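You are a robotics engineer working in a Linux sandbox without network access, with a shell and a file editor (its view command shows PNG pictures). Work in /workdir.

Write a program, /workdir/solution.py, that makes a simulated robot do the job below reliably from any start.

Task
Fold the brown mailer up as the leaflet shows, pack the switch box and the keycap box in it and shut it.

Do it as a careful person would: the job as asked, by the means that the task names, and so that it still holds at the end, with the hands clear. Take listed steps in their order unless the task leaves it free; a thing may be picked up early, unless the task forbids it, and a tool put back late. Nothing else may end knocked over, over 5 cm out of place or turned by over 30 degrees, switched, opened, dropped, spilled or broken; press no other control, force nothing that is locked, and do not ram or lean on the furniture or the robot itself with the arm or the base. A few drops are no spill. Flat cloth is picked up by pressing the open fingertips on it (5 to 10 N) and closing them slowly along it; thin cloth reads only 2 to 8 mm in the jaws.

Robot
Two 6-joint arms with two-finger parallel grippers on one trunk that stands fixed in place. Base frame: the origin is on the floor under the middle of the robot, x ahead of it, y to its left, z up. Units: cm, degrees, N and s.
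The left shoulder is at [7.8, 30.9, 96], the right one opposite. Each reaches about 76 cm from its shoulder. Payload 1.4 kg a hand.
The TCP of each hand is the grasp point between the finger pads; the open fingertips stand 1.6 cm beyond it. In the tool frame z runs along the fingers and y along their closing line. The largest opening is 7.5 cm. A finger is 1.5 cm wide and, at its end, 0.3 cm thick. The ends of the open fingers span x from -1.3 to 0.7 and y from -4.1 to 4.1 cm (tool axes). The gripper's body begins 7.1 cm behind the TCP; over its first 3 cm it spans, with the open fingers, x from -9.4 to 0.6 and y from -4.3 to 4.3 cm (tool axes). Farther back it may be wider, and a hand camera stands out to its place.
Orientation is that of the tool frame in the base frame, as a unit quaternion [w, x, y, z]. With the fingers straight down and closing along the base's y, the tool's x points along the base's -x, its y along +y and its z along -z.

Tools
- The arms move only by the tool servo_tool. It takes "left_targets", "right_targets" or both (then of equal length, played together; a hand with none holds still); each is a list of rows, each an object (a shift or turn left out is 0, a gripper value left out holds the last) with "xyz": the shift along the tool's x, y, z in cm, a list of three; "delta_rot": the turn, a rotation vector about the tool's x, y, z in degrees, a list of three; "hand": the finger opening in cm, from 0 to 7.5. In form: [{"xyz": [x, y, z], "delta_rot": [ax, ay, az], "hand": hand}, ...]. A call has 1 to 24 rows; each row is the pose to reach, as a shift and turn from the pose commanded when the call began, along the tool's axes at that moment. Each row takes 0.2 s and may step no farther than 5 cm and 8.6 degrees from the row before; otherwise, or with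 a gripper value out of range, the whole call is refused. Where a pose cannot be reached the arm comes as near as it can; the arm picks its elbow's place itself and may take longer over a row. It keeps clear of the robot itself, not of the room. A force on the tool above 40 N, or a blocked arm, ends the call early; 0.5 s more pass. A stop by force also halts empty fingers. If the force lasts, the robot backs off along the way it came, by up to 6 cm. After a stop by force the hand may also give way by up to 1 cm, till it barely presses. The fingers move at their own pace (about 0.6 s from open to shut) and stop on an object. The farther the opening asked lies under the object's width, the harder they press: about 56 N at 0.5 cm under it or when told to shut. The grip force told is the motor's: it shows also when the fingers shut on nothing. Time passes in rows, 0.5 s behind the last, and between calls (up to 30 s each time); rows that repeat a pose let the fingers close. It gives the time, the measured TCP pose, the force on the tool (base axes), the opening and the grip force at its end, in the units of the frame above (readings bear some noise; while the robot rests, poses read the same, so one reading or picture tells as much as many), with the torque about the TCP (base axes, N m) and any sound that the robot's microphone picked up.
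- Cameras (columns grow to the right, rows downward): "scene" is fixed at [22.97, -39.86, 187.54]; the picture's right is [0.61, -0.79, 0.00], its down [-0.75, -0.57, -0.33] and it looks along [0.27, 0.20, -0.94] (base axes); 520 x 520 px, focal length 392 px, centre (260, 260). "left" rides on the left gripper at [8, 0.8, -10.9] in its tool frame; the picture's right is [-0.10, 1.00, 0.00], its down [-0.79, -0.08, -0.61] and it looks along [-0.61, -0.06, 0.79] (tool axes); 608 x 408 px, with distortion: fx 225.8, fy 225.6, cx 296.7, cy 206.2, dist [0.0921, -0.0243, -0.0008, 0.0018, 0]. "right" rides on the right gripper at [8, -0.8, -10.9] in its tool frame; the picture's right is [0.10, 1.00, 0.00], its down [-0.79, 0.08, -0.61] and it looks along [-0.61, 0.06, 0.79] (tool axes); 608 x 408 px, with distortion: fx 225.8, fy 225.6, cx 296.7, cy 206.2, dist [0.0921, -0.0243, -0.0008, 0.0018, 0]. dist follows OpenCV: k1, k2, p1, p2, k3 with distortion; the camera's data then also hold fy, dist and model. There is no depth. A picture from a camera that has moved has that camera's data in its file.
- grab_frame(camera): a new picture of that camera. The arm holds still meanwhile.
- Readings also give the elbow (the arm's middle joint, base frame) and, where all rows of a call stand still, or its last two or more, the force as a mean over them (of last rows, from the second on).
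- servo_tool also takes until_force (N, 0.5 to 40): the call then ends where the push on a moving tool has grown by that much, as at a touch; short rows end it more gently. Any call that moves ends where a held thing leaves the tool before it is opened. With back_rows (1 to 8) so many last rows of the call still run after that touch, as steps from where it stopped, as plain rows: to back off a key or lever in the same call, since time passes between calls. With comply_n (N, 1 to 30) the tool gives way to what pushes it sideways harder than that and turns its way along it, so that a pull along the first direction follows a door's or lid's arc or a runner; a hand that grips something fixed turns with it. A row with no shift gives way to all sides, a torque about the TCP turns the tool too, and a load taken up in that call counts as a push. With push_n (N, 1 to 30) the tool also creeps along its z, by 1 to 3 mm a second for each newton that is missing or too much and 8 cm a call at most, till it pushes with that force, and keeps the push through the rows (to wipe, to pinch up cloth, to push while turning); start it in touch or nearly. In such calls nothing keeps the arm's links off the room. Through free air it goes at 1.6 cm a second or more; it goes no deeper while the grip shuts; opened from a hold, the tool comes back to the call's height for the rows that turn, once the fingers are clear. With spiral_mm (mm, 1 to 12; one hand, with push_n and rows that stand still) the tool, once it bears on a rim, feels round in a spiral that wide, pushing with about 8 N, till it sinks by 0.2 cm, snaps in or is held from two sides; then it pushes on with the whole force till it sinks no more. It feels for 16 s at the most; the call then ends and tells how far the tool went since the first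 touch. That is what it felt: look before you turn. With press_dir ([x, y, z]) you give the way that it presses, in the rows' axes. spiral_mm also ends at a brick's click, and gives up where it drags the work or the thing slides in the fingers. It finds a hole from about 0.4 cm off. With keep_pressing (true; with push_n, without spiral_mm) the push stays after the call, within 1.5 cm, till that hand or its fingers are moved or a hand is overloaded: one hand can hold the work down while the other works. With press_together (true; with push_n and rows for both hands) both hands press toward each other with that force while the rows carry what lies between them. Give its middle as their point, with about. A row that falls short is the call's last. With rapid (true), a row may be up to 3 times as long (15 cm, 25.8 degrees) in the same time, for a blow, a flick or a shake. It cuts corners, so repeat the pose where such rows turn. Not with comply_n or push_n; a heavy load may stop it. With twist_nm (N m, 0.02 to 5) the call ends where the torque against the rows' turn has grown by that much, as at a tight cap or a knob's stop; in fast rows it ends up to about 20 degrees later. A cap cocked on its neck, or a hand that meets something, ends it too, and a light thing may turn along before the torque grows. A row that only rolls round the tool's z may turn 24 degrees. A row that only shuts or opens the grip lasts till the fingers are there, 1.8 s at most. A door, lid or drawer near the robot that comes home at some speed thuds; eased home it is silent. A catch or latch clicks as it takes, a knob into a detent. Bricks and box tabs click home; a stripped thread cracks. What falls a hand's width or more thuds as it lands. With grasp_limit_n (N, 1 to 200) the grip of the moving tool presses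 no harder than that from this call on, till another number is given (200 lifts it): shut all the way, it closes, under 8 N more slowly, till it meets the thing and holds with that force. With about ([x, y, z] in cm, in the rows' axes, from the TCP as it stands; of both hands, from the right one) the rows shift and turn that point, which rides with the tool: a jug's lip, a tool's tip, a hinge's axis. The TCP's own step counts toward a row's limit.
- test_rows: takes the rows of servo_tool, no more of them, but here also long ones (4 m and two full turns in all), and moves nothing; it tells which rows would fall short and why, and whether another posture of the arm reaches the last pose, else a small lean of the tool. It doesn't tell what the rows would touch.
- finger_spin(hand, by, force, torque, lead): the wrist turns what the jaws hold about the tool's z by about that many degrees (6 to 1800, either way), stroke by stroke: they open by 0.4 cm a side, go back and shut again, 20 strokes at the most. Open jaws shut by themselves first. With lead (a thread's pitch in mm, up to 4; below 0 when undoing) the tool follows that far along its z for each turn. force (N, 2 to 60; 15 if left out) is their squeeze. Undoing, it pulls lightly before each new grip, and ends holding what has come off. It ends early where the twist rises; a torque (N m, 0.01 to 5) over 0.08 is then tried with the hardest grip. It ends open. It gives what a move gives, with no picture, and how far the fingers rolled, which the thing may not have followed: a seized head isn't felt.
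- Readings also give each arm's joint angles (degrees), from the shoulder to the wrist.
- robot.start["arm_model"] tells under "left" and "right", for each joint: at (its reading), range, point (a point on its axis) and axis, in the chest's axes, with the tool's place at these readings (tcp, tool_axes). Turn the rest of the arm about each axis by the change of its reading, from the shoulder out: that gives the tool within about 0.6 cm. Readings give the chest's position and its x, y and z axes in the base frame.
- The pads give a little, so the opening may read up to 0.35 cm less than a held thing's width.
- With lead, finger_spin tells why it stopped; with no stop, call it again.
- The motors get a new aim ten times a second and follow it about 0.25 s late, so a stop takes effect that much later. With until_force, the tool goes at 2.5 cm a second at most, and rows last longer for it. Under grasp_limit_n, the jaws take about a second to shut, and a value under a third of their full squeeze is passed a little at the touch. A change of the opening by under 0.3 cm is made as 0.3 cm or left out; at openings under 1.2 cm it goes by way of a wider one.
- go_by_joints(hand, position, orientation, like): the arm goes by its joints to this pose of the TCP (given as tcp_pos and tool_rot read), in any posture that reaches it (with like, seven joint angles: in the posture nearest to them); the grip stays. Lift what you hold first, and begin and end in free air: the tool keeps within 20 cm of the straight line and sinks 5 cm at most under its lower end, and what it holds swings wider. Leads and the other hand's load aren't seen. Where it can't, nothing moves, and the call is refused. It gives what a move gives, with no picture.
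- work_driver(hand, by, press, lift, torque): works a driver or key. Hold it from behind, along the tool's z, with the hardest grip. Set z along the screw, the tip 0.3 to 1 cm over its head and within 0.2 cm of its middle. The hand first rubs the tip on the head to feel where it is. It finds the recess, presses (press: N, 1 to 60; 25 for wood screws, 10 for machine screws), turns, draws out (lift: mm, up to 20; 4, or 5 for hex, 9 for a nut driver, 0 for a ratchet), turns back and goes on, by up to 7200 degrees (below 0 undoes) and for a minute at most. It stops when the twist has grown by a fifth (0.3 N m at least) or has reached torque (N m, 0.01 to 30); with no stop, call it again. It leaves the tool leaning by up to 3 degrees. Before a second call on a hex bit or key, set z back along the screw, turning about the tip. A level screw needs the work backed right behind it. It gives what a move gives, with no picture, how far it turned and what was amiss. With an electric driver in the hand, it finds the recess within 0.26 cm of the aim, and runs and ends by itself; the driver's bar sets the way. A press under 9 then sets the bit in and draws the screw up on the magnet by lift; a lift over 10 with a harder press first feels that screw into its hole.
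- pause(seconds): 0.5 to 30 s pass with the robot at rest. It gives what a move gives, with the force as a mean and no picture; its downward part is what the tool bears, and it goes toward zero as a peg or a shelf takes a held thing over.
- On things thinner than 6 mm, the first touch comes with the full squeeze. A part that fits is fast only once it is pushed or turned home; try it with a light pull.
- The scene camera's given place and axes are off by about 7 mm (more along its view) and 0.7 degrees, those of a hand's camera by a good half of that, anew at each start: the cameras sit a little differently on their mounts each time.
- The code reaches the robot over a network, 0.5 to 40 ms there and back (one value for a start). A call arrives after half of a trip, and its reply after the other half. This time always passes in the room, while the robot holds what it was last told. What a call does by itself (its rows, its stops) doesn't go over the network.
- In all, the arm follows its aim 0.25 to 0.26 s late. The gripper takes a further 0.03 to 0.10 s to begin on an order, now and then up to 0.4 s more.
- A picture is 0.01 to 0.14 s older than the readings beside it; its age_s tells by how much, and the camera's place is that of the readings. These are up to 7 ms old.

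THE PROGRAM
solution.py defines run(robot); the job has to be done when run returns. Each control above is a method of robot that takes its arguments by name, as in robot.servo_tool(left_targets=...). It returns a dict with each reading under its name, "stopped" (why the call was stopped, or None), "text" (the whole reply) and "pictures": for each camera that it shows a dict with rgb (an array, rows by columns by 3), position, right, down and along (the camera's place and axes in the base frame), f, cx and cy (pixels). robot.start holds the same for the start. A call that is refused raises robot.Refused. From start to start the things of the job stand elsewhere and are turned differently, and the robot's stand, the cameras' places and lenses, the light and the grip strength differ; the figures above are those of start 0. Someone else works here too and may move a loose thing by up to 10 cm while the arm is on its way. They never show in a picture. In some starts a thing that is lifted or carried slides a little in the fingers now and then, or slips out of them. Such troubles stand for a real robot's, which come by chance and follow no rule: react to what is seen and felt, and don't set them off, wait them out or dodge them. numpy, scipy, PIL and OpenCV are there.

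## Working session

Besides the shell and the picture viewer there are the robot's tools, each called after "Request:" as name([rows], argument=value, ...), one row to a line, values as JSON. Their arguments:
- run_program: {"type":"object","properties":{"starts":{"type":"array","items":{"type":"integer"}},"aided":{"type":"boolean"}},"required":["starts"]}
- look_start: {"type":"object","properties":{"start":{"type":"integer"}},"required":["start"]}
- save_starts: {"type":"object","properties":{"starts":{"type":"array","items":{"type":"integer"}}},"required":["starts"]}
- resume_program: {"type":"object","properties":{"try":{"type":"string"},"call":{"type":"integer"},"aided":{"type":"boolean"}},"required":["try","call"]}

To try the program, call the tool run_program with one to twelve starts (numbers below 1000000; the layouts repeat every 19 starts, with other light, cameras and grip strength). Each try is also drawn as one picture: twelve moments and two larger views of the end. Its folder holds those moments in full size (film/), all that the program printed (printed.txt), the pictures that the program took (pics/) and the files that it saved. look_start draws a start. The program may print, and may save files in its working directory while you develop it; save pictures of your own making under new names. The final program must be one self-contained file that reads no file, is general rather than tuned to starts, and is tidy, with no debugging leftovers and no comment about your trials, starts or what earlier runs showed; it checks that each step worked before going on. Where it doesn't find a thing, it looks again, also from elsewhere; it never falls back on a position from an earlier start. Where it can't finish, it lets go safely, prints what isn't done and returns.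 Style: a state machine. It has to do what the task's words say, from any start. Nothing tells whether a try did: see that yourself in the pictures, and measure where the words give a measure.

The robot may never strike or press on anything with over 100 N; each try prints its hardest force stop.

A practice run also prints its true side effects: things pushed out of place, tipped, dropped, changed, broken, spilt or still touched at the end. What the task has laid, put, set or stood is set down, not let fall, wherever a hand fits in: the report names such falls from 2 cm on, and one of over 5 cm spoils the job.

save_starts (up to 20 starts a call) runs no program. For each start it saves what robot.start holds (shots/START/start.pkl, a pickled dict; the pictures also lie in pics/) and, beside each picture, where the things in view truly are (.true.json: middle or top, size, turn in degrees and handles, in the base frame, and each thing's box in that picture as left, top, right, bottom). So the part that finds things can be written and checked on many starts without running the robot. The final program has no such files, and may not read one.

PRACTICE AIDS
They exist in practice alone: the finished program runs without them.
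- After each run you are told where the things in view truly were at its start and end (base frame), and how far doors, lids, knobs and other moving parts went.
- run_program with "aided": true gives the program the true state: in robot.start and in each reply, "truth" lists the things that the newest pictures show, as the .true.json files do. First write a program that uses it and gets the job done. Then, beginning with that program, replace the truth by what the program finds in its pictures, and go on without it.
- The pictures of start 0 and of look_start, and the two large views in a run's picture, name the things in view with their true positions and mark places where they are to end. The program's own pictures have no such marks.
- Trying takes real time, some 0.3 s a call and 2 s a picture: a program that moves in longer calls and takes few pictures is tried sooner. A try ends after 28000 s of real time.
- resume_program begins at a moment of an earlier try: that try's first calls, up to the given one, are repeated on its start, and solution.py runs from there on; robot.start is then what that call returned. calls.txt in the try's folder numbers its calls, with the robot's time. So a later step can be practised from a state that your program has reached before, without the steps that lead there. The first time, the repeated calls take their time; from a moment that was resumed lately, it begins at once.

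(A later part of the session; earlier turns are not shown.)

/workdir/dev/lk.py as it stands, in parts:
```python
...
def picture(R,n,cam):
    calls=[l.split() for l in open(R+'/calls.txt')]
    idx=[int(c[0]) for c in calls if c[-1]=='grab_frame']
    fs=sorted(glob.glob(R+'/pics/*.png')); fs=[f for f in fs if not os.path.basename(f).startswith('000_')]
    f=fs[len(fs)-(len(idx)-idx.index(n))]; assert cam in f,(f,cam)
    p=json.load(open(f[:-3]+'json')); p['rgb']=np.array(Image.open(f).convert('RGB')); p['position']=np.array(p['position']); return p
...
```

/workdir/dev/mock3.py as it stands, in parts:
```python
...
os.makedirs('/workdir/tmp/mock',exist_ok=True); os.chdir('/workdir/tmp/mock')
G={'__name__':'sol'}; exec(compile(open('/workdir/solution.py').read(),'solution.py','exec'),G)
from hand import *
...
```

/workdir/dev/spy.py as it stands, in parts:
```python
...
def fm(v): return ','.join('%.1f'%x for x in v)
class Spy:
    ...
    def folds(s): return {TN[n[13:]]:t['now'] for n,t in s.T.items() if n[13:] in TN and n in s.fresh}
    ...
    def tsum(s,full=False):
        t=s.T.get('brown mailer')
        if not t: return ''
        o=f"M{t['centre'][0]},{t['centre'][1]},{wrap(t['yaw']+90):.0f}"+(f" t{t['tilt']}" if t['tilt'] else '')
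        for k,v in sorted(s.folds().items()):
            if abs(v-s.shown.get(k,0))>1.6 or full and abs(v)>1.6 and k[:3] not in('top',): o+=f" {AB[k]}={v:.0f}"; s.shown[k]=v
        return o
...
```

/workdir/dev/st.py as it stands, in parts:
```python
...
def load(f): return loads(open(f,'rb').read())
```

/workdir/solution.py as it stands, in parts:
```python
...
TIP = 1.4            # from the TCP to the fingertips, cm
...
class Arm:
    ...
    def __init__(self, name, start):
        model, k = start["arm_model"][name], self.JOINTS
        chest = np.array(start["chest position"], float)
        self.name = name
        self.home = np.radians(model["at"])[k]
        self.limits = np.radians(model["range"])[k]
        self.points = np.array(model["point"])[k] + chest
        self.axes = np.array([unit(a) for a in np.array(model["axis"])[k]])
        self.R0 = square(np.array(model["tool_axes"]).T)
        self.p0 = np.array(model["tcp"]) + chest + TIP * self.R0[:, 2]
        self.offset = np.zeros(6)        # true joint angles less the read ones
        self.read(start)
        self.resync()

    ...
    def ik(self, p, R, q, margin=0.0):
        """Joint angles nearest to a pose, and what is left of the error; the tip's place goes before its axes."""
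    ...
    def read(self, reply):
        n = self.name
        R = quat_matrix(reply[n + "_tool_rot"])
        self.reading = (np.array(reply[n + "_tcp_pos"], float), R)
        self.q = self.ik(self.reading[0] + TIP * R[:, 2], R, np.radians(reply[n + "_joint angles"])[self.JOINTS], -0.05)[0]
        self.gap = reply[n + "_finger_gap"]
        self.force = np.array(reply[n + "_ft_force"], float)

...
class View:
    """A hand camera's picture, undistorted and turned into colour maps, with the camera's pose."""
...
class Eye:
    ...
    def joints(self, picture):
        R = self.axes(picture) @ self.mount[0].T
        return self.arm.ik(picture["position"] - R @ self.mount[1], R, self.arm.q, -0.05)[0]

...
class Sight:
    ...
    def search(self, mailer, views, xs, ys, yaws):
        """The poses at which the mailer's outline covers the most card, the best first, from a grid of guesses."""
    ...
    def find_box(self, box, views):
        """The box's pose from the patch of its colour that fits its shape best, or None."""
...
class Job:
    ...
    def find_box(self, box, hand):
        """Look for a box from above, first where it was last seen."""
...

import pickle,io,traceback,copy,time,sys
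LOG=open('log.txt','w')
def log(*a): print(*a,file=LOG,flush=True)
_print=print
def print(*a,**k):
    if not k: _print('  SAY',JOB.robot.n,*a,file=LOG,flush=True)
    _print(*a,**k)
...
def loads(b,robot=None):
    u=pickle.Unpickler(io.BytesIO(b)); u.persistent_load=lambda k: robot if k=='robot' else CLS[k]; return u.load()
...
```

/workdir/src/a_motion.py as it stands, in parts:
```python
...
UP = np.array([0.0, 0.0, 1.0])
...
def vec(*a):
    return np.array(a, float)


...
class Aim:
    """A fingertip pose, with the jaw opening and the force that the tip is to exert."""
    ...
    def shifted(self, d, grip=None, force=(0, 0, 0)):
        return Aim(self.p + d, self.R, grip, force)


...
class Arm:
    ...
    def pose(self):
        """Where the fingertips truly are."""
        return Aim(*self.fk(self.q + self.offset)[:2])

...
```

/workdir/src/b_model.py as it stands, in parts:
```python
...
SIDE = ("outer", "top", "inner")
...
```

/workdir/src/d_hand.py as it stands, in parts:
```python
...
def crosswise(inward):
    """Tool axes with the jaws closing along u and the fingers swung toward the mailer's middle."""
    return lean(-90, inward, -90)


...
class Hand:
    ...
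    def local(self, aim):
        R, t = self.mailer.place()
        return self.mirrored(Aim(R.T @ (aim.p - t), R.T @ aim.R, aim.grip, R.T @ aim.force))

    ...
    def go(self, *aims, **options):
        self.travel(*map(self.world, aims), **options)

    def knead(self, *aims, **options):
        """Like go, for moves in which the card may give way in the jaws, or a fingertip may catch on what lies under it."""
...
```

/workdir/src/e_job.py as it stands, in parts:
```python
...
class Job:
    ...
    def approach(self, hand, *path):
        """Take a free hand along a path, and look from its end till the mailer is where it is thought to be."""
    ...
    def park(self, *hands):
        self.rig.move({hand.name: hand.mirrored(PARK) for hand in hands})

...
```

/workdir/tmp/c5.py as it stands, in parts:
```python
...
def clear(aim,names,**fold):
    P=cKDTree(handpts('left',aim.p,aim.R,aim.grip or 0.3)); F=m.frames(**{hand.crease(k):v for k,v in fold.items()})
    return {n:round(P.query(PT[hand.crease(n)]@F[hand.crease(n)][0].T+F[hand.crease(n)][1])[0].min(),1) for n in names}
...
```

View /workdir/runs/107_start24/film.png

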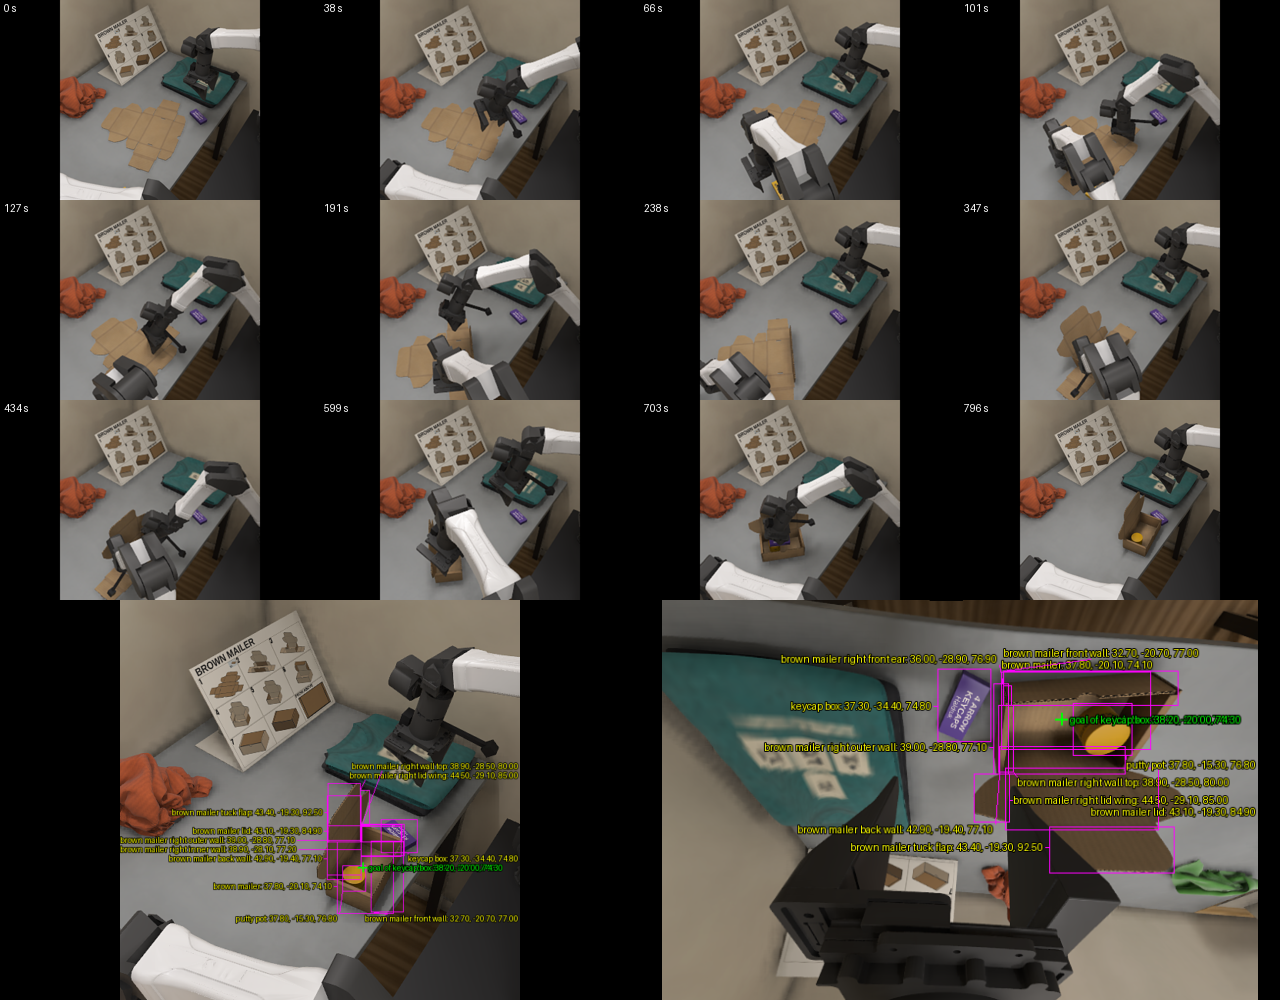

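```bash
cd /workdir; grep -E "click|thud" runs/107_start33/log.txt | cut -c1-120; dev/tr 107_start33 224 252 | cut -c1-110; grep -E " [oti]-=" runs/107_start33/trace.txt | awk '$1>252{printf "%s %s ",$1,$2; for(i=3;i<=NF;i++) if($i~/^[oti]-=/) printf "%s ",$i; printf "; "}' | cut -c1-900; echo; dev/tr 107_start33 270 308 | cut -c1-110
```

```text
  call 251 ['heard: click']
  call 344 ['heard: click']
224 latch:1402 r(0.7,8.4,1.2) e(-0.1,-0.1,-0.2) g2.54 M47.2,0,2 i-=102
225 latch:1400 r(0.8,8.6,2.7) e(0,0.1,0.1) g0.86 i-=111
226 latch:1401 r(0.6,8.5,2.2) e(-0.2,0,1.4) g0.86 
227 latch:1402 r(0.6,8.6,1.3) e(-0.2,0.1,-0.1) g2.46 i-=100 t-=72
228 latch:1400 r(0.7,8.5,2.3) e(-0.1,0,-0.3) g1.05 i-=109 t-=70
229 latch:1401 r(0.5,8.5,0.7) e(-0.3,0,-0.1) g1.08 
230 latch:1402 r(0.7,8.7,1.2) e(-0.1,0.2,-0.2) g2.50 i-=106
231 latch:1400 r(0.9,8.6,2.5) e(0.1,0.1,-0.1) g1.01 i-=110
232 latch:1401 r(0.3,8.6,0.6) e(-0.5,0.1,-0.2) g0.99 i-=101 t-=79
233 latch:1402 r(0.5,9.0,1.1) e(-0.3,0.5,-0.3) g2.50 
234 latch:1406 r(1.0,8.6,7.8) e(0.2,0.1,0) g2.99 
235 latch:1407 r(0.2,8.3,7.8) e(0.2,0,0) g0.59 
236 latch:1408 r(-0.4,8.4,6.2) e(-0.4,0.1,-0.4) g0.59 
237 latch:1409 r(0.1,8.3,8.6) e(0.1,0,0.1) g0.59 
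238 latch:1410 r(-3.9,16.0,14.1) e(0.1,0,0.1) g00 
239 steady:1337 l(-5.2,4.8,3.0) e(0.2,0.3,-0.1) g0.23 
240 right_back:1356 r(13.3,12.6,17.2) e(-0.4,0.3,0.5) g00 
241 right_back:1357 r(4.2,5.6,18.2) e(0.8,0.3,0.7) g00 t3 B=91 F=90 L=7 t-=77
242 right_back:1358 r(10.6,12.5,17.6) e(0,0.2,0.1) g00 F=87 L=1
243 approach:935 r(0.1,24.1,13.0) e(0.1,0.1,0) g00 
246 gather_side:1388 r(-2.2,9.8,9.2) e(0.2,-0.1,0.1) g7.47 
247 gather_side:1388 r(-2.2,9.8,9.1) e(0.1,-0.1,0) g7.47 
248 gather_side:1389 r(0.3,6.3,7.0) e(0.3,0,0.2) g7.49 B=89
249 gather_side:1390 r(-1.0,8.0,1.9) e(-1.0,0.4,-1.0) g2.79 M47.3,0.1,2 B=87 i-=103 t-=76
250 latch:1400 r(0.7,8.5,2.2) e(-0.1,0,-0.4) g1.01 
251 latch:1401 r(0.1,8.5,0.6) e(-0.7,0,-0.2) g1.01 i-=100 t-=80
252 latch:1402 r(0.4,9.0,1.1) e(-0.4,0.5,-0.3) g2.51 t1
286 fold_side:1422 t-=78 ; 325 fold_side:1422 t-=76 ; 326 fold_side:1423 i-=104 ; 521 hold_side:1525 i-=106 t-=74 ; 551 let_go:950 i-=109 t-=70 ; 561 tuck:1629 i-=69 ; 571 shut:1662 i-=72 ; 572 shut:1662 i-=74 ; 573 shut:1662 i-=87 ; 575 shut:1662 i-=99 ; 576 shut:1662 i-=102 ; 581 shut:1666 i-=79 ; 582 shut:1666 i-=76 ; 585 shut:1669 i-=74 ; 587 let_go:950 t-=45 ; 590 overlook:959 o-=57 ; 604 let_go:950 i-=72 ; 623 shut:1662 i-=77 ; 625 shut:1662 i-=83 ; 627 shut:1662 i-=92 ; 629 shut:1662 i-=100 ; 631 shut:1662 i-=87 ; 633 shut:1662 i-=98 ; 635 shut:1666 i-=84 ; 636 shut:1666 i-=79 ; 639 shut:1669 i-=73 ; 671 shut:1662 i-=78 ; 673 shut:1662 i-=84 ; 675 shut:1662 i-=89 ; 676 shut:1662 i-=91 ; 677 shut:1662 i-=100 ; 679 shut:1662 i-=83 ; 681 shut:1662 i-=89 ; 682 shut:1662 i-=80 ; 683 let_go:950 i-=75 ; 708 shut:1662 i-=78 t-=42 ; 709 shut:1662 i-=80 t-=40 ; 710 shut:1662 i-=87 t-=33 ; 7

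270 latch:1401 l(0.9,8.4,1.2) e(0.1,-0.1,0.4) g1.10 M47.6,0.1,2
271 latch:1402 l(0.6,8.6,1.0) e(-0.2,0.1,-0.4) g2.51 i+=104
272 latch:1400 l(0.9,8.4,2.5) e(0.1,-0.1,-0.1) g0.86 i+=111
273 latch:1401 l(0.7,8.5,2.0) e(-0.1,0,1.2) g0.85 
274 latch:1402 l(0.6,8.5,1.5) e(-0.2,0,0.1) g2.46 i+=99 t+=72
275 latch:1400 l(0.8,8.4,2.6) e(0,-0.1,0) g1.05 i+=108 t+=70
276 latch:1401 l(0.6,8.4,0.7) e(-0.2,-0.1,-0.1) g1.07 
277 latch:1402 l(0.8,8.4,1.3) e(0,-0.1,-0.1) g2.48 i+=103 t+=67
278 latch:1400 l(0.7,8.4,2.6) e(-0.1,-0.1,0) g0.85 i+=112
279 latch:1401 l(0.6,8.5,2.1) e(-0.2,0,1.3) g0.85 
280 latch:1402 l(0.5,8.4,1.3) e(-0.3,-0.1,-0.1) g2.44 M47.6,0.2,2 i+=99 t+=71
281 latch:1406 l(0.7,8.3,7.6) e(-0.1,-0.2,-0.2) g2.95 be+=87 i+=66 o+=52 t+=46
282 latch:1407 l(0.2,8.3,7.8) e(0.2,0,0) g0.51 
283 latch:1408 l(-0.5,8.4,6.0) e(-0.5,0.1,-0.6) g0.51 i+=72 t+=49
284 latch:1409 l(0.1,8.2,8.7) e(0.1,-0.1,0.2) g0.51 i+=66 t+=46
285 latch:1410 l(-3.9,16.1,13.9) e(0.1,0.1,-0.1) g00 
286 fold_side:1422 r(1.0,8.5,1.4) e(0.3,-0.1,0.1) g2.05 M47.7,0.3,2 t-=78
287 let_go:950 l(-8.3,19.3,22.5) e(-0.1,0.2,0) g00 
288 withdraw:1690 l(-8.3,19.3,22.5) e(-0.1,0.2,-0.1) g00 
289 let_go:950 r(-6.3,9.0,7.7) e(-1.4,0.6,-1.8) g4.36 M46.8,0.1,-2
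290 withdraw:1690 r(-6.3,8.7,17.9) e(-1.3,0.4,-1.6) g4.36 
291 park:943 l(-11.4,35.3,22.1) e(0.2,0.1,0.1) g7.47 r(-15.6,35.2,20.3) e(-1.6,0.5,-1.7) g7.50 
292 overlook:959 l(-12.3,17.2,28.9) e(-0.1,0,-0.1) g7.47 r(-14.6,17.0,27.1) e(-1.2,0.2,-1.9) g7.50 
297 park:943 l(-13.9,34.6,22.2) e(-0.3,0.2,0.2) g7.47 r(-11.0,35.6,22.2) e(0.3,0,0.2) g7.50 
298 park:943 l(-13.9,34.7,22.2) e(-0.3,0.2,0.2) g7.47 
299 approach:935 r(-6.1,8.6,11.8) e(-0.1,0.1,-0.2) g3.16 
302 hold_side:1523 r(-3.7,8.8,7.9) e(-0.2,0.3,-0.1) g3.16 
303 hold_side:1523 r(-3.1,8.3,8.4) e(0.4,-0.2,0.4) g3.16 
304 hold_side:1523 r(-3.5,8.2,8.0) e(0,-0.3,0) g3.16 
305 hold_side:1523 r(-3.5,8.4,7.8) e(0,-0.1,-0.2) g3.16 
306 hold_side:1525 r(-2.0,8.1,4.3) e(0.2,-0.4,0.1) g0.87 M46.9,0.6,-2
307 fold_side:1422 r(-2.0,8.1,4.5) e(-2.7,-0.4,3.2) g1.98 
308 let_go:950 r(-10.4,8.9,9.4) e(-0.9,0.7,-1.8) g4.26 M44.6,-0.4,-7
```

```bash
cd /workdir; python3 - <<'EOF'
import glob,re
for R in sorted(glob.glob('runs/10[67]_*')):
    cl=[int(l.split()[1]) for l in open(R+'/log.txt') if 'click' in l]
    o=[]
    for s,c in zip('-+',cl):
        o.append('|')
        for l in open(R+'/trace.txt'):
            w=l.split(); m=re.search(r' t\%s=(\d+)'%s,l)
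            if m and int(w[0])>=c: o.append(f"{w[1].split(':')[0][:6]}{m[1]}")
    print(R[5:],len(cl),' '.join(o)[:150])
EOF
grep -n "holder.knead\|hand.go(wall" solution.py | cut -c1-120
```

```text
106_start1 2 | latch81 let_go79 let_go77 | latch81 shut79
106_start15 2 | latch82 let_go80 let_go78 | latch84
106_start3 2 | latch82 let_go81 | latch81
106_start4 2 | latch83 let_go81 | latch82
106_start7 2 | latch80 roll_s79 approa77 | latch81
106_start8 2 | latch80 roll_s78 hold_s77 | latch84
107_start24 2 | latch89 fold_s87 let_go85 set_do88 set_do90 set_do92 set_do90 set_do88 | latch92 turn91
107_start25 2 | latch81 hold_s79 | latch83
107_start29 2 | latch80 let_go78 let_go76 | latch81
107_start30 2 | latch82 let_go81 | latch88 latch84
107_start31 2 | latch81 squash80 | latch82
107_start32 2 | latch80 let_go79 let_go77 | latch81
107_start33 2 | latch80 fold_s78 fold_s76 hold_s74 let_go70 let_go45 shut42 shut40 shut33 shut30 shut21 shut18 shut38 park43 | latch80 turn79
107_start36 2 | latch85 let_go83 shut81 | latch81
107_start37 2 | latch81 fold_s79 bend_w77 | latch80
107_start47 2 | latch90 fold_s88 set_do87 squash85 | latch82
1422:            holder.knead(*gripping(holder.here(), 2, 3), hold.shifted(0.3 * UP), speed=4)
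1423:            holder.knead(*gripping(hold, 0, 5))
1523:        hand.go(wall(3.2, 8, -3.5), settle=True)
1525:        hand.go(wall(3.2, 4.2), *gripping(wall(0, 4.2), 0), wall(0, 4.2, down=3), speed=8)
```

```bash
cd /workdir; grep "^==" runs/107_start37/log.txt | sed -n '9,20p' | cut -c1-60; cat > tmp/xp.py <<'EOF'

def XP(J):
    for k,v in ((1,8.45),(0,7.85)):
        h=J.hands[k]; s='-' if k else '+'
        def a(tag):
            f=J.robot.folds(); log('  A',J.robot.n,tag,*[f"{f.get(n+s,np.nan):.1f}" for n in SIDE],fm(h.local(h.arm.pose()).p),J.rig.reply[h.name+'_ft_force'],J.rig.heard,J.robot.tsum())
        def atop(z,down=0): return Aim((-0.7,v,z),crosswise(3),0,-down*UP)
        J.rig.heard=''
        J.approach(h,atop(14).shifted(vec(-3,3,0),0)); a('near')
        h.go(atop(7.5),settle=True); h.knead(atop(6.3),speed=2); a('touch')
        for f in (4,8,12,16,20):
            h.knead(atop(6.2,f),speed=2); a(f)
        h.knead(atop(6.4),atop(8),speed=4); a('off'); h.go(atop(14)); J.park(h)
EOF
n=$(grep "^== pack 0" runs/107_start37/log.txt | awk '{print $5}'); echo $n; dev/mk 0 "" runs/107_start37/st$n.st tmp/xp.py
```

```text
== fold_ears 1 call 204 t328 M46.5,0.2,0 B=68 be+=87 be-=-11
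== fold_side 1 call 234 t389 M46.1,0.4,1 B=68 be+=87 be-=90 
== fold_side 0 call 262 t435 M45.8,0.4,1 t1 B=88 be+=87 be-=
== fold_side 0 call 296 t503 M45.9,0.4,1 B=89 be-=90 F=90 fe
== pack 0 call 313 t532 M46.1,0.2,1 fe+=90 fe-=90 i+=100 o+=
== pack 1 call 350 t578 M48.9,4.2,43 B=89 be+=89 F=90 fe+=90
== bend_flap call 397 t638 M49.0,-3.9,-43 B=90 be-=90 F=90 f
== set_flap call 424 t694 M46.9,0.4,-1 B=90 be+=90 T=50 F=90
== bend_wing 1 call 439 t720 M46.8,0.4,0 B=90 be+=90 T=76 F=
== squash_wing 1 call 448 t742 M46.9,0.4,0 B=90 be+=90 T=75 
== bend_wing 0 call 470 t768 M46.6,0.5,0 B=90 be+=90 T=75 F=
== squash_wing 0 call 486 t809 M46.5,0.9,1 B=90 be-=90 F=90 
313
```

Request:
resume_program(try="107_start37", call=313, aided=true)

```text
start 37: the program ran to its end; ended at 570 s after 28 calls; force stops 0; side effects: none; picture: runs/108_start37/film.png
truly, at the start (base frame, cm): brown mailer middle [46.7, -5.1, 74.1], turned -65.0 degrees; switch box middle [43.2, 23.0, 74.8], turned 169.0 degrees; brown mailer inside top [47.1, -5.0, 74.3], turned -65.0 degrees; keycap box middle [44.4, -28.8, 74.8], turned -149.0 degrees; brown mailer left front ear middle [35.1, 1.3, 74.1], turned to -0.0 degrees (shut 90.0, open 0.0); brown mailer left inner wall middle [39.2, 11.3, 74.1], turned to -0.0 degrees (shut 90.0, open 0.0); brown mailer left wall top middle [40.5, 8.5, 74.1], turned to -0.0 degrees (shut 90.0, open 0.0); brown mailer left outer wall middle [41.8, 5.5, 74.1], turned to -0.0 degrees (shut 90.0, open 0.0); brown mailer left back ear middle [49.4, 7.9, 74.1], turned to 0.0 degrees (shut 90.0, open 0.0); brown mailer front wall middle [39.5, -8.5, 74.1], turned to 0.0 degrees (shut 90.0, open 0.0); brown mailer back wall middle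 [54.1, -1.8, 74.1], turned to -0.0 degrees (shut 90.0, open 0.0); brown mailer left lid wing middle [57.2, 10.5, 74.1], turned to 0.0 degrees (shut 90.0, open 0.0); brown mailer right front ear middle [44.1, -18.2, 74.1], turned to -0.0 degrees (shut 90.0, open 0.0); brown mailer lid middle [61.2, 1.5, 74.1], turned to -0.0 degrees (shut 90.0, open 0.0); brown mailer right outer wall middle [51.7, -15.8, 74.1], turned to -0.0 degrees (shut 90.0, open 0.0); folded teal t-shirt middle [56.4, -52.6, 76.9], turned -89.0 degrees
truly, at the end (base frame, cm): brown mailer middle [46.1, 0.2, 74.2], turned -89.0 degrees; switch box middle [43.4, 32.0, 74.8], turned 169.0 degrees; brown mailer inside top [46.5, 0.2, 74.3], turned -89.0 degrees; keycap box middle [45.2, -30.3, 74.8], turned -180.0 degrees; brown mailer left lid wing middle [51.1, 10.1, 85.0], turned to 0.9 degrees (shut 90.0, open 0.0); brown mailer right lid wing middle [51.5, -9.5, 85.0], turned to 1.0 degrees (shut 90.0, open 0.0); brown mailer left wall top middle [46.0, 8.8, 79.9], turned to 94.9 degrees (shut 90.0, open 0.0); brown mailer right wall top middle [46.3, -8.3, 80.0], turned to 87.4 degrees (shut 90.0, open 0.0); brown mailer left outer wall middle [46.0, 9.1, 77.1], turned to 89.6 degrees (shut 90.0, open 0.0); folded teal t-shirt middle [56.4, -52.6, 76.9], turned -89.0 degrees; brown mailer right outer wall middle [46.3, -8.6, 77.1], turned to 89.5 degrees (shut 90.0, open 0.0); brown mailer left inner wall middle [46.0, 8.4, 77.1], turned to 84.8 degrees (shut 90.0, open 0.0); brown mailer right inner wall middle [46.3, -7.9, 77.2], turned to 91.9 degrees (shut 90.0, open 0.0); folded black t-shirt middle [58.1, -52.1, 74.9], turned -91.0 degrees; brown mailer right back ear middle [49.2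, -8.2, 76.9], turned to 89.4 degrees (shut 90.0, open 0.0); cleaning caddy middle [53.3, 52.8, 75.2], turned -90.0 degrees
truly, parts that move: brown mailer left front ear turns from 90 (shut) to 0 (open) degrees: -0 at the start, -16 to 169 on the way, 89.5 at the end; brown mailer left inner wall turns from 90 (shut) to 0 (open) degrees: -0 at the start, -0 to 109.4 on the way, 84.8 at the end; brown mailer left wall top turns from 90 (shut) to 0 (open) degrees: -0 at the start, -0 to 95 on the way, 94.9 at the end; brown mailer left outer wall turns from 90 (shut) to 0 (open) degrees: -0 at the start, -0 to 90.4 on the way, 89.6 at the end; brown mailer left back ear turns from 90 (shut) to 0 (open) degrees: 0 at the start, -23.5 to 146.6 on the way, 89.4 at the end; brown mailer front wall turns from 90 (shut) to 0 (open) degrees: 0 at the start, 0 to 142.7 on the way, 90.1 at the end; brown mailer back wall turns from 90 (shut) to 0 (open) degrees: -0 at the start, -0 to 145.2 on the way, 89.4 at the end; brown mailer left lid wing turns from 90 (shut) to 0 (open) degrees: 0 at the start, -1.6 to 6.8 on the way, 0.9 at the end
```

```bash
cd /workdir; grep -E "  A|SAY|FAIL|call" $(ls -d runs/* | tail -1)/log.txt | cut -c1-130
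```

```text
  A 316 near 89.6 78.0 101.1 -3.8,11.4,14.0 [0.9, -0.4, 0.9]  M46.1,0.2,1
  A 320 touch 89.6 78.1 101.1 -0.8,8.3,6.3 [0.7, -1.2, 2.9]  M46.1,0.2,1
  A 321 4 89.7 78.1 101.1 -0.8,8.3,6.2 [-0.7, -1.5, 7.1]  M46.1,0.2,1
  A 322 8 89.6 80.8 98.4 -0.9,8.3,6.0 [-3.4, -2.3, 9.5]  M46.1,0.2,1
  A 323 12 89.5 86.7 92.5 -0.9,8.3,5.9 [-0.7, -0.7, 13.6]  M46.1,0.2,1
  A 324 16 89.5 87.0 92.3 -0.9,8.4,5.8 [-2.0, -0.9, 17.1]  M46.1,0.2,1
  A 325 20 89.5 87.3 91.9 -0.9,8.4,5.8 [0.6, -0.3, 20.9]  M46.1,0.2,1
  A 326 off 89.5 87.4 91.9 -0.8,8.4,8.0 [0.7, 0.3, -2.7]  M46.1,0.2,1
  A 331 near 89.6 79.3 99.8 -3.5,11.2,14.0 [0.8, 0.1, -0.3]  M46.1,0.2,1
  A 333 touch 89.6 79.3 99.8 -0.6,7.8,6.3 [2.3, 0.0, 1.6]  M46.1,0.2,1
  A 334 4 89.6 79.4 99.8 -0.7,7.8,6.2 [-1.4, 1.8, 6.4]  M46.1,0.2,1
  A 335 8 89.6 82.8 96.5 -0.7,7.8,6.1 [1.9, -1.8, 11.2]  M46.1,0.2,1
  A 336 12 89.5 93.1 86.2 -0.8,7.8,6.0 [5.4, -2.0, 13.5]  M46.1,0.2,1
  A 337 16 89.6 94.9 84.8 -0.7,7.9,5.8 [-4.2, 2.0, 15.7]  M46.1,0.2,1
  A 338 20 89.6 95.0 84.8 -0.8,7.8,5.8 [0.2, 0.1, 21.8]  M46.1,0.2,1
  A 339 off 89.6 94.9 84.8 -0.7,7.9,8.0 [-0.4, 0.0, -1.5]  M46.1,0.2,1
```

```bash
cd /workdir; python3 - <<'EOF'
exec(open('solution.py').read().replace("LOG=open('log.txt','w')","LOG=None"))
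for r,n,h in (('107_start33',252,1),('107_start33',285,1),('107_start33',286,1),('107_start33',307,1),('107_start37',296,1)):
    J,_,T=loads(open(f'runs/{r}/st{n:03d}.st','rb').read()); a=J.hands[h].arm
    _print(n,J.rig.reply['right_joint angles'],'goal',np.degrees(a.q_goal).round(),'cmd',np.degrees(a.ik(a.sent[0]+TIP*a.sent[1][:,2],a.sent[1],a.q,-.2)[0]).round(), J.rig.reply['time_s'])
    if n in(286,307): _print([l for l in J.rig.reply['text'].split('\n') if not l.startswith(('left_','right_','chest'))])
_print(np.degrees(a.limits).round().tolist())
EOF
sed -n '285,287p;305,308p' runs/107_start33/calls.txt | tr '\n' ';'
```

```text
252 [32.4, 37.7, 0.0, 112.9, -7.3, 107.9, 23.7] goal [ 32.  38. 113.  -8. 107.  24.] cmd [ 32.  37. 112.  -8. 108.  24.] 438.7
285 [32.7, 38.8, 0.0, 109.4, -4.2, 107.2, 24.6] goal [ 32.  39. 110.  -5. 107.  25.] cmd [ 33.  40. 110.  -3. 107.  24.] 497.9
286 [32.7, 38.7, 0.0, 109.4, -4.2, 107.3, 24.6] goal [ 33.  39. 109.  -4. 107.  25.] cmd [ 33.  39. 109.  -4. 107.  25.] 499.2
['time_s: 499.2', "right hand out of reach, approached as far as the arm can: row 1 (row 1: the arm can't take that pose from this posture; short by 0.0 cm and 3.0 degrees)", "right joints allow a turn about the tool's z of: [90.0, -150.0]", 'stops so far: 1, the hardest at 40 N']
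307 [39.9, 28.1, 0.0, 127.0, -19.3, 118.3, 29.7] goal [ 40.  28. 127. -19. 118.  30.] cmd [ 40.  28. 127. -19. 118.  30.] 524.4
['time_s: 524.4', "right hand out of reach, approached as far as the arm can: row 1 (row 1: the arm can't take that pose from this posture; short by 0.0 cm and 4.0 degrees)", "right joints allow a turn about the tool's z of: [90.0, -150.0]", 'stops so far: 1, the hardest at 40 N']
296 [33.4, 38.0, 0.0, 111.6, -2.9, 107.3, 23.9] goal [ 33.  38. 112.  -3. 107.  24.] cmd [ 33.  39. 111.  -2. 107.  23.] 502.6
[[-148.0, 173.0], [-88.0, 118.0], [2.0, 175.0], [-88.0, 88.0], [2.0, 178.0], [-118.0, 118.0]]
285 497.9 s servo_tool;286 499.2 s servo_tool;287 501.3 s servo_tool;305 520.1 s servo_tool;306 523.1 s servo_tool;307 524.4 s servo_tool;308 526.6 s servo_tool;
```

```bash
cd /workdir; sed -n 1,22p dev/ev.py | cut -c1-200; cat > dev/bx.py <<'EOF'
# bx.py RUN... : all box candidates in the run's hand pictures
import sys,glob,json,re
exec(open('/workdir/solution.py').read().replace("LOG=open('log.txt','w')","LOG=None").split('import pickle,io')[0])
import pickle,io
CLS=dict(Job=Job,Rig=Rig,Arm=Arm,Aim=Aim,Hand=Hand,Sight=Sight,Eye=Eye,View=View,Mailer=Mailer,Box=Box)
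def loads(b):
    u=pickle.Unpickler(io.BytesIO(b)); u.persistent_load=lambda k: None if k=='robot' else CLS[k]; return u.load()
def views(R,calls):
    g=[int(l.split()[0]) for l in open(R+'/calls.txt') if 'grab' in l]; fs=sorted(glob.glob(R+'/pics/*.png'))[3:]
    J,_,T=loads(open(sorted(glob.glob(R+'/st*.st'))[1],'rb').read())
    for n in calls:
        f=fs[g.index(n)]; p=json.load(open(f[:-3]+'json')); p['rgb']=cv2.imread(f)[...,::-1]; p['position']=np.array(p['position']); h=f[:-4].split('_')[-1]
        e=J.sight.eyes[h]; e.arm.q=e.arm.home.copy(); e.arm.q=e.joints(p); e.arm.gap=7.5
        yield n,J,View(e,p,{h:e.arm}),p
EOF
cat > tmp/t.py <<'EOF'
exec(open('dev/bx.py').read())
import inspect
_climb=climb; C=[]
def climb(*a):
    r=_climb(*a); C.append(r); return r
for R in sorted(glob.glob('runs/107_*')):
    L=[l.split() for l in open(R+'/log.txt') if l.startswith('  box') and int(l.split()[1])>30]
    o=[]
    for (n,J,v,p),l in zip(views(R,[int(l[1]) for l in L]),L):
        C.clear(); J.sight.find_box(J.boxes[l[2]=='key'],[v]); C.sort(key=lambda c:-c[0])
        if R.endswith('24') and n in(49,52,55,377,380): o.append(f"{n}:"+'/'.join(f"{s:.2f}@{q[0]:.0f},{q[1]:.0f}" for s,q in C[:3])); cv2.imwrite(f'tmp/v{n}.png',p['rgb'][...,::-1])
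        elif not R.endswith('24'): o.append('/'.join(f"{s*100:.0f}" for s,q in C[:2] if s>.5))
    print(R[9:],*o)
EOF
OMP_NUM_THREADS=1 python3 tmp/t.py
```

```text
# ev [-v] RUNGLOB... : refit logged looks, report errors
exec(open('/workdir/dev/lk.py').read().split("if __name__")[0])
from multiprocessing import Pool
def one(f):
    R=os.path.dirname(f); n=int(f[-6:-3])
    try: d=look(R,n)
    except Exception as e: return None
    m=d['m']
    if len(np.atleast_1d(d['pose']))!=3: return None
    if not hasattr(m,'doubt'): return None
    m0=dict(m.fold); q=d['S'].track(m,d['views'],d['slack']); e=m.pose-d['pose']; e[2]=wrap(e[2])
    e[:2]=(rot(UP,-m.pose[2])@vec(*e[:2],0))[:2]
    v=d['views'][0]; s=1 if v.eye.arm.name=='left' else -1
    return R[-11:],n,d['state'],''.join(v.eye.arm.name[0] for v in d['views']),q,e*(1,s,s),{k:(round(m0[k]),round(m.fold[k]),round(t)) for k,t in d['fold'].items() if k in m.doubt}
if __name__=='__main__':
    V_='-v' in sys.argv; fs=sorted(f for g in sys.argv[1:] if g!='-v' for f in glob.glob(f'/workdir/runs/{g}*/look*.pk'))
    res=[r for r in Pool(2).map(one,fs) if r]
    for r in res:
        bad={k:v for k,v in r[6].items() if abs(v[1]-v[2])>7}
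        if V_ or (np.abs(r[5])>(.6,.6,2.5)).any() or bad or r[4]<.7: print(r[0],r[1],*r[2],r[3],'q%.2f'%r[4],r[5].round(1),bad or '')
    E=np.array([r[5] for r in res]); print(len(res),'mean',E.mean(0).round(2),'med|e|',np.median(np.abs(E),0).round(2),'p90',np.percentile(np.abs(E),90,axis=0).round(2))
    F={}
start24 49:0.87@49,46/0.51@38,8/0.05@34,10 52:0.76@48,45 55:0.78@49,45 377:0.72@31,29 380:0.79@34,33
start25 94/85 96/62 94 96 94/85 95/67 95 94 94 85
start29 93/84 96 97 98 93/86 94/71 95 97 97 88
start30 92/83 82 93/82 76 95 93 95 86
start31 98 97 96 80 94 96 97 85
start32 92/83 97 92/80 96/57 95 95 96 84
start33 95/80 97 96/78 96/70 95 97 97 86
start36 95 98 92/84 94 94 97 98 87
start37 92/85 96 97 97 92 97/70 94 94 97 88
start47 96 96 92 96 94 96 96 86
```

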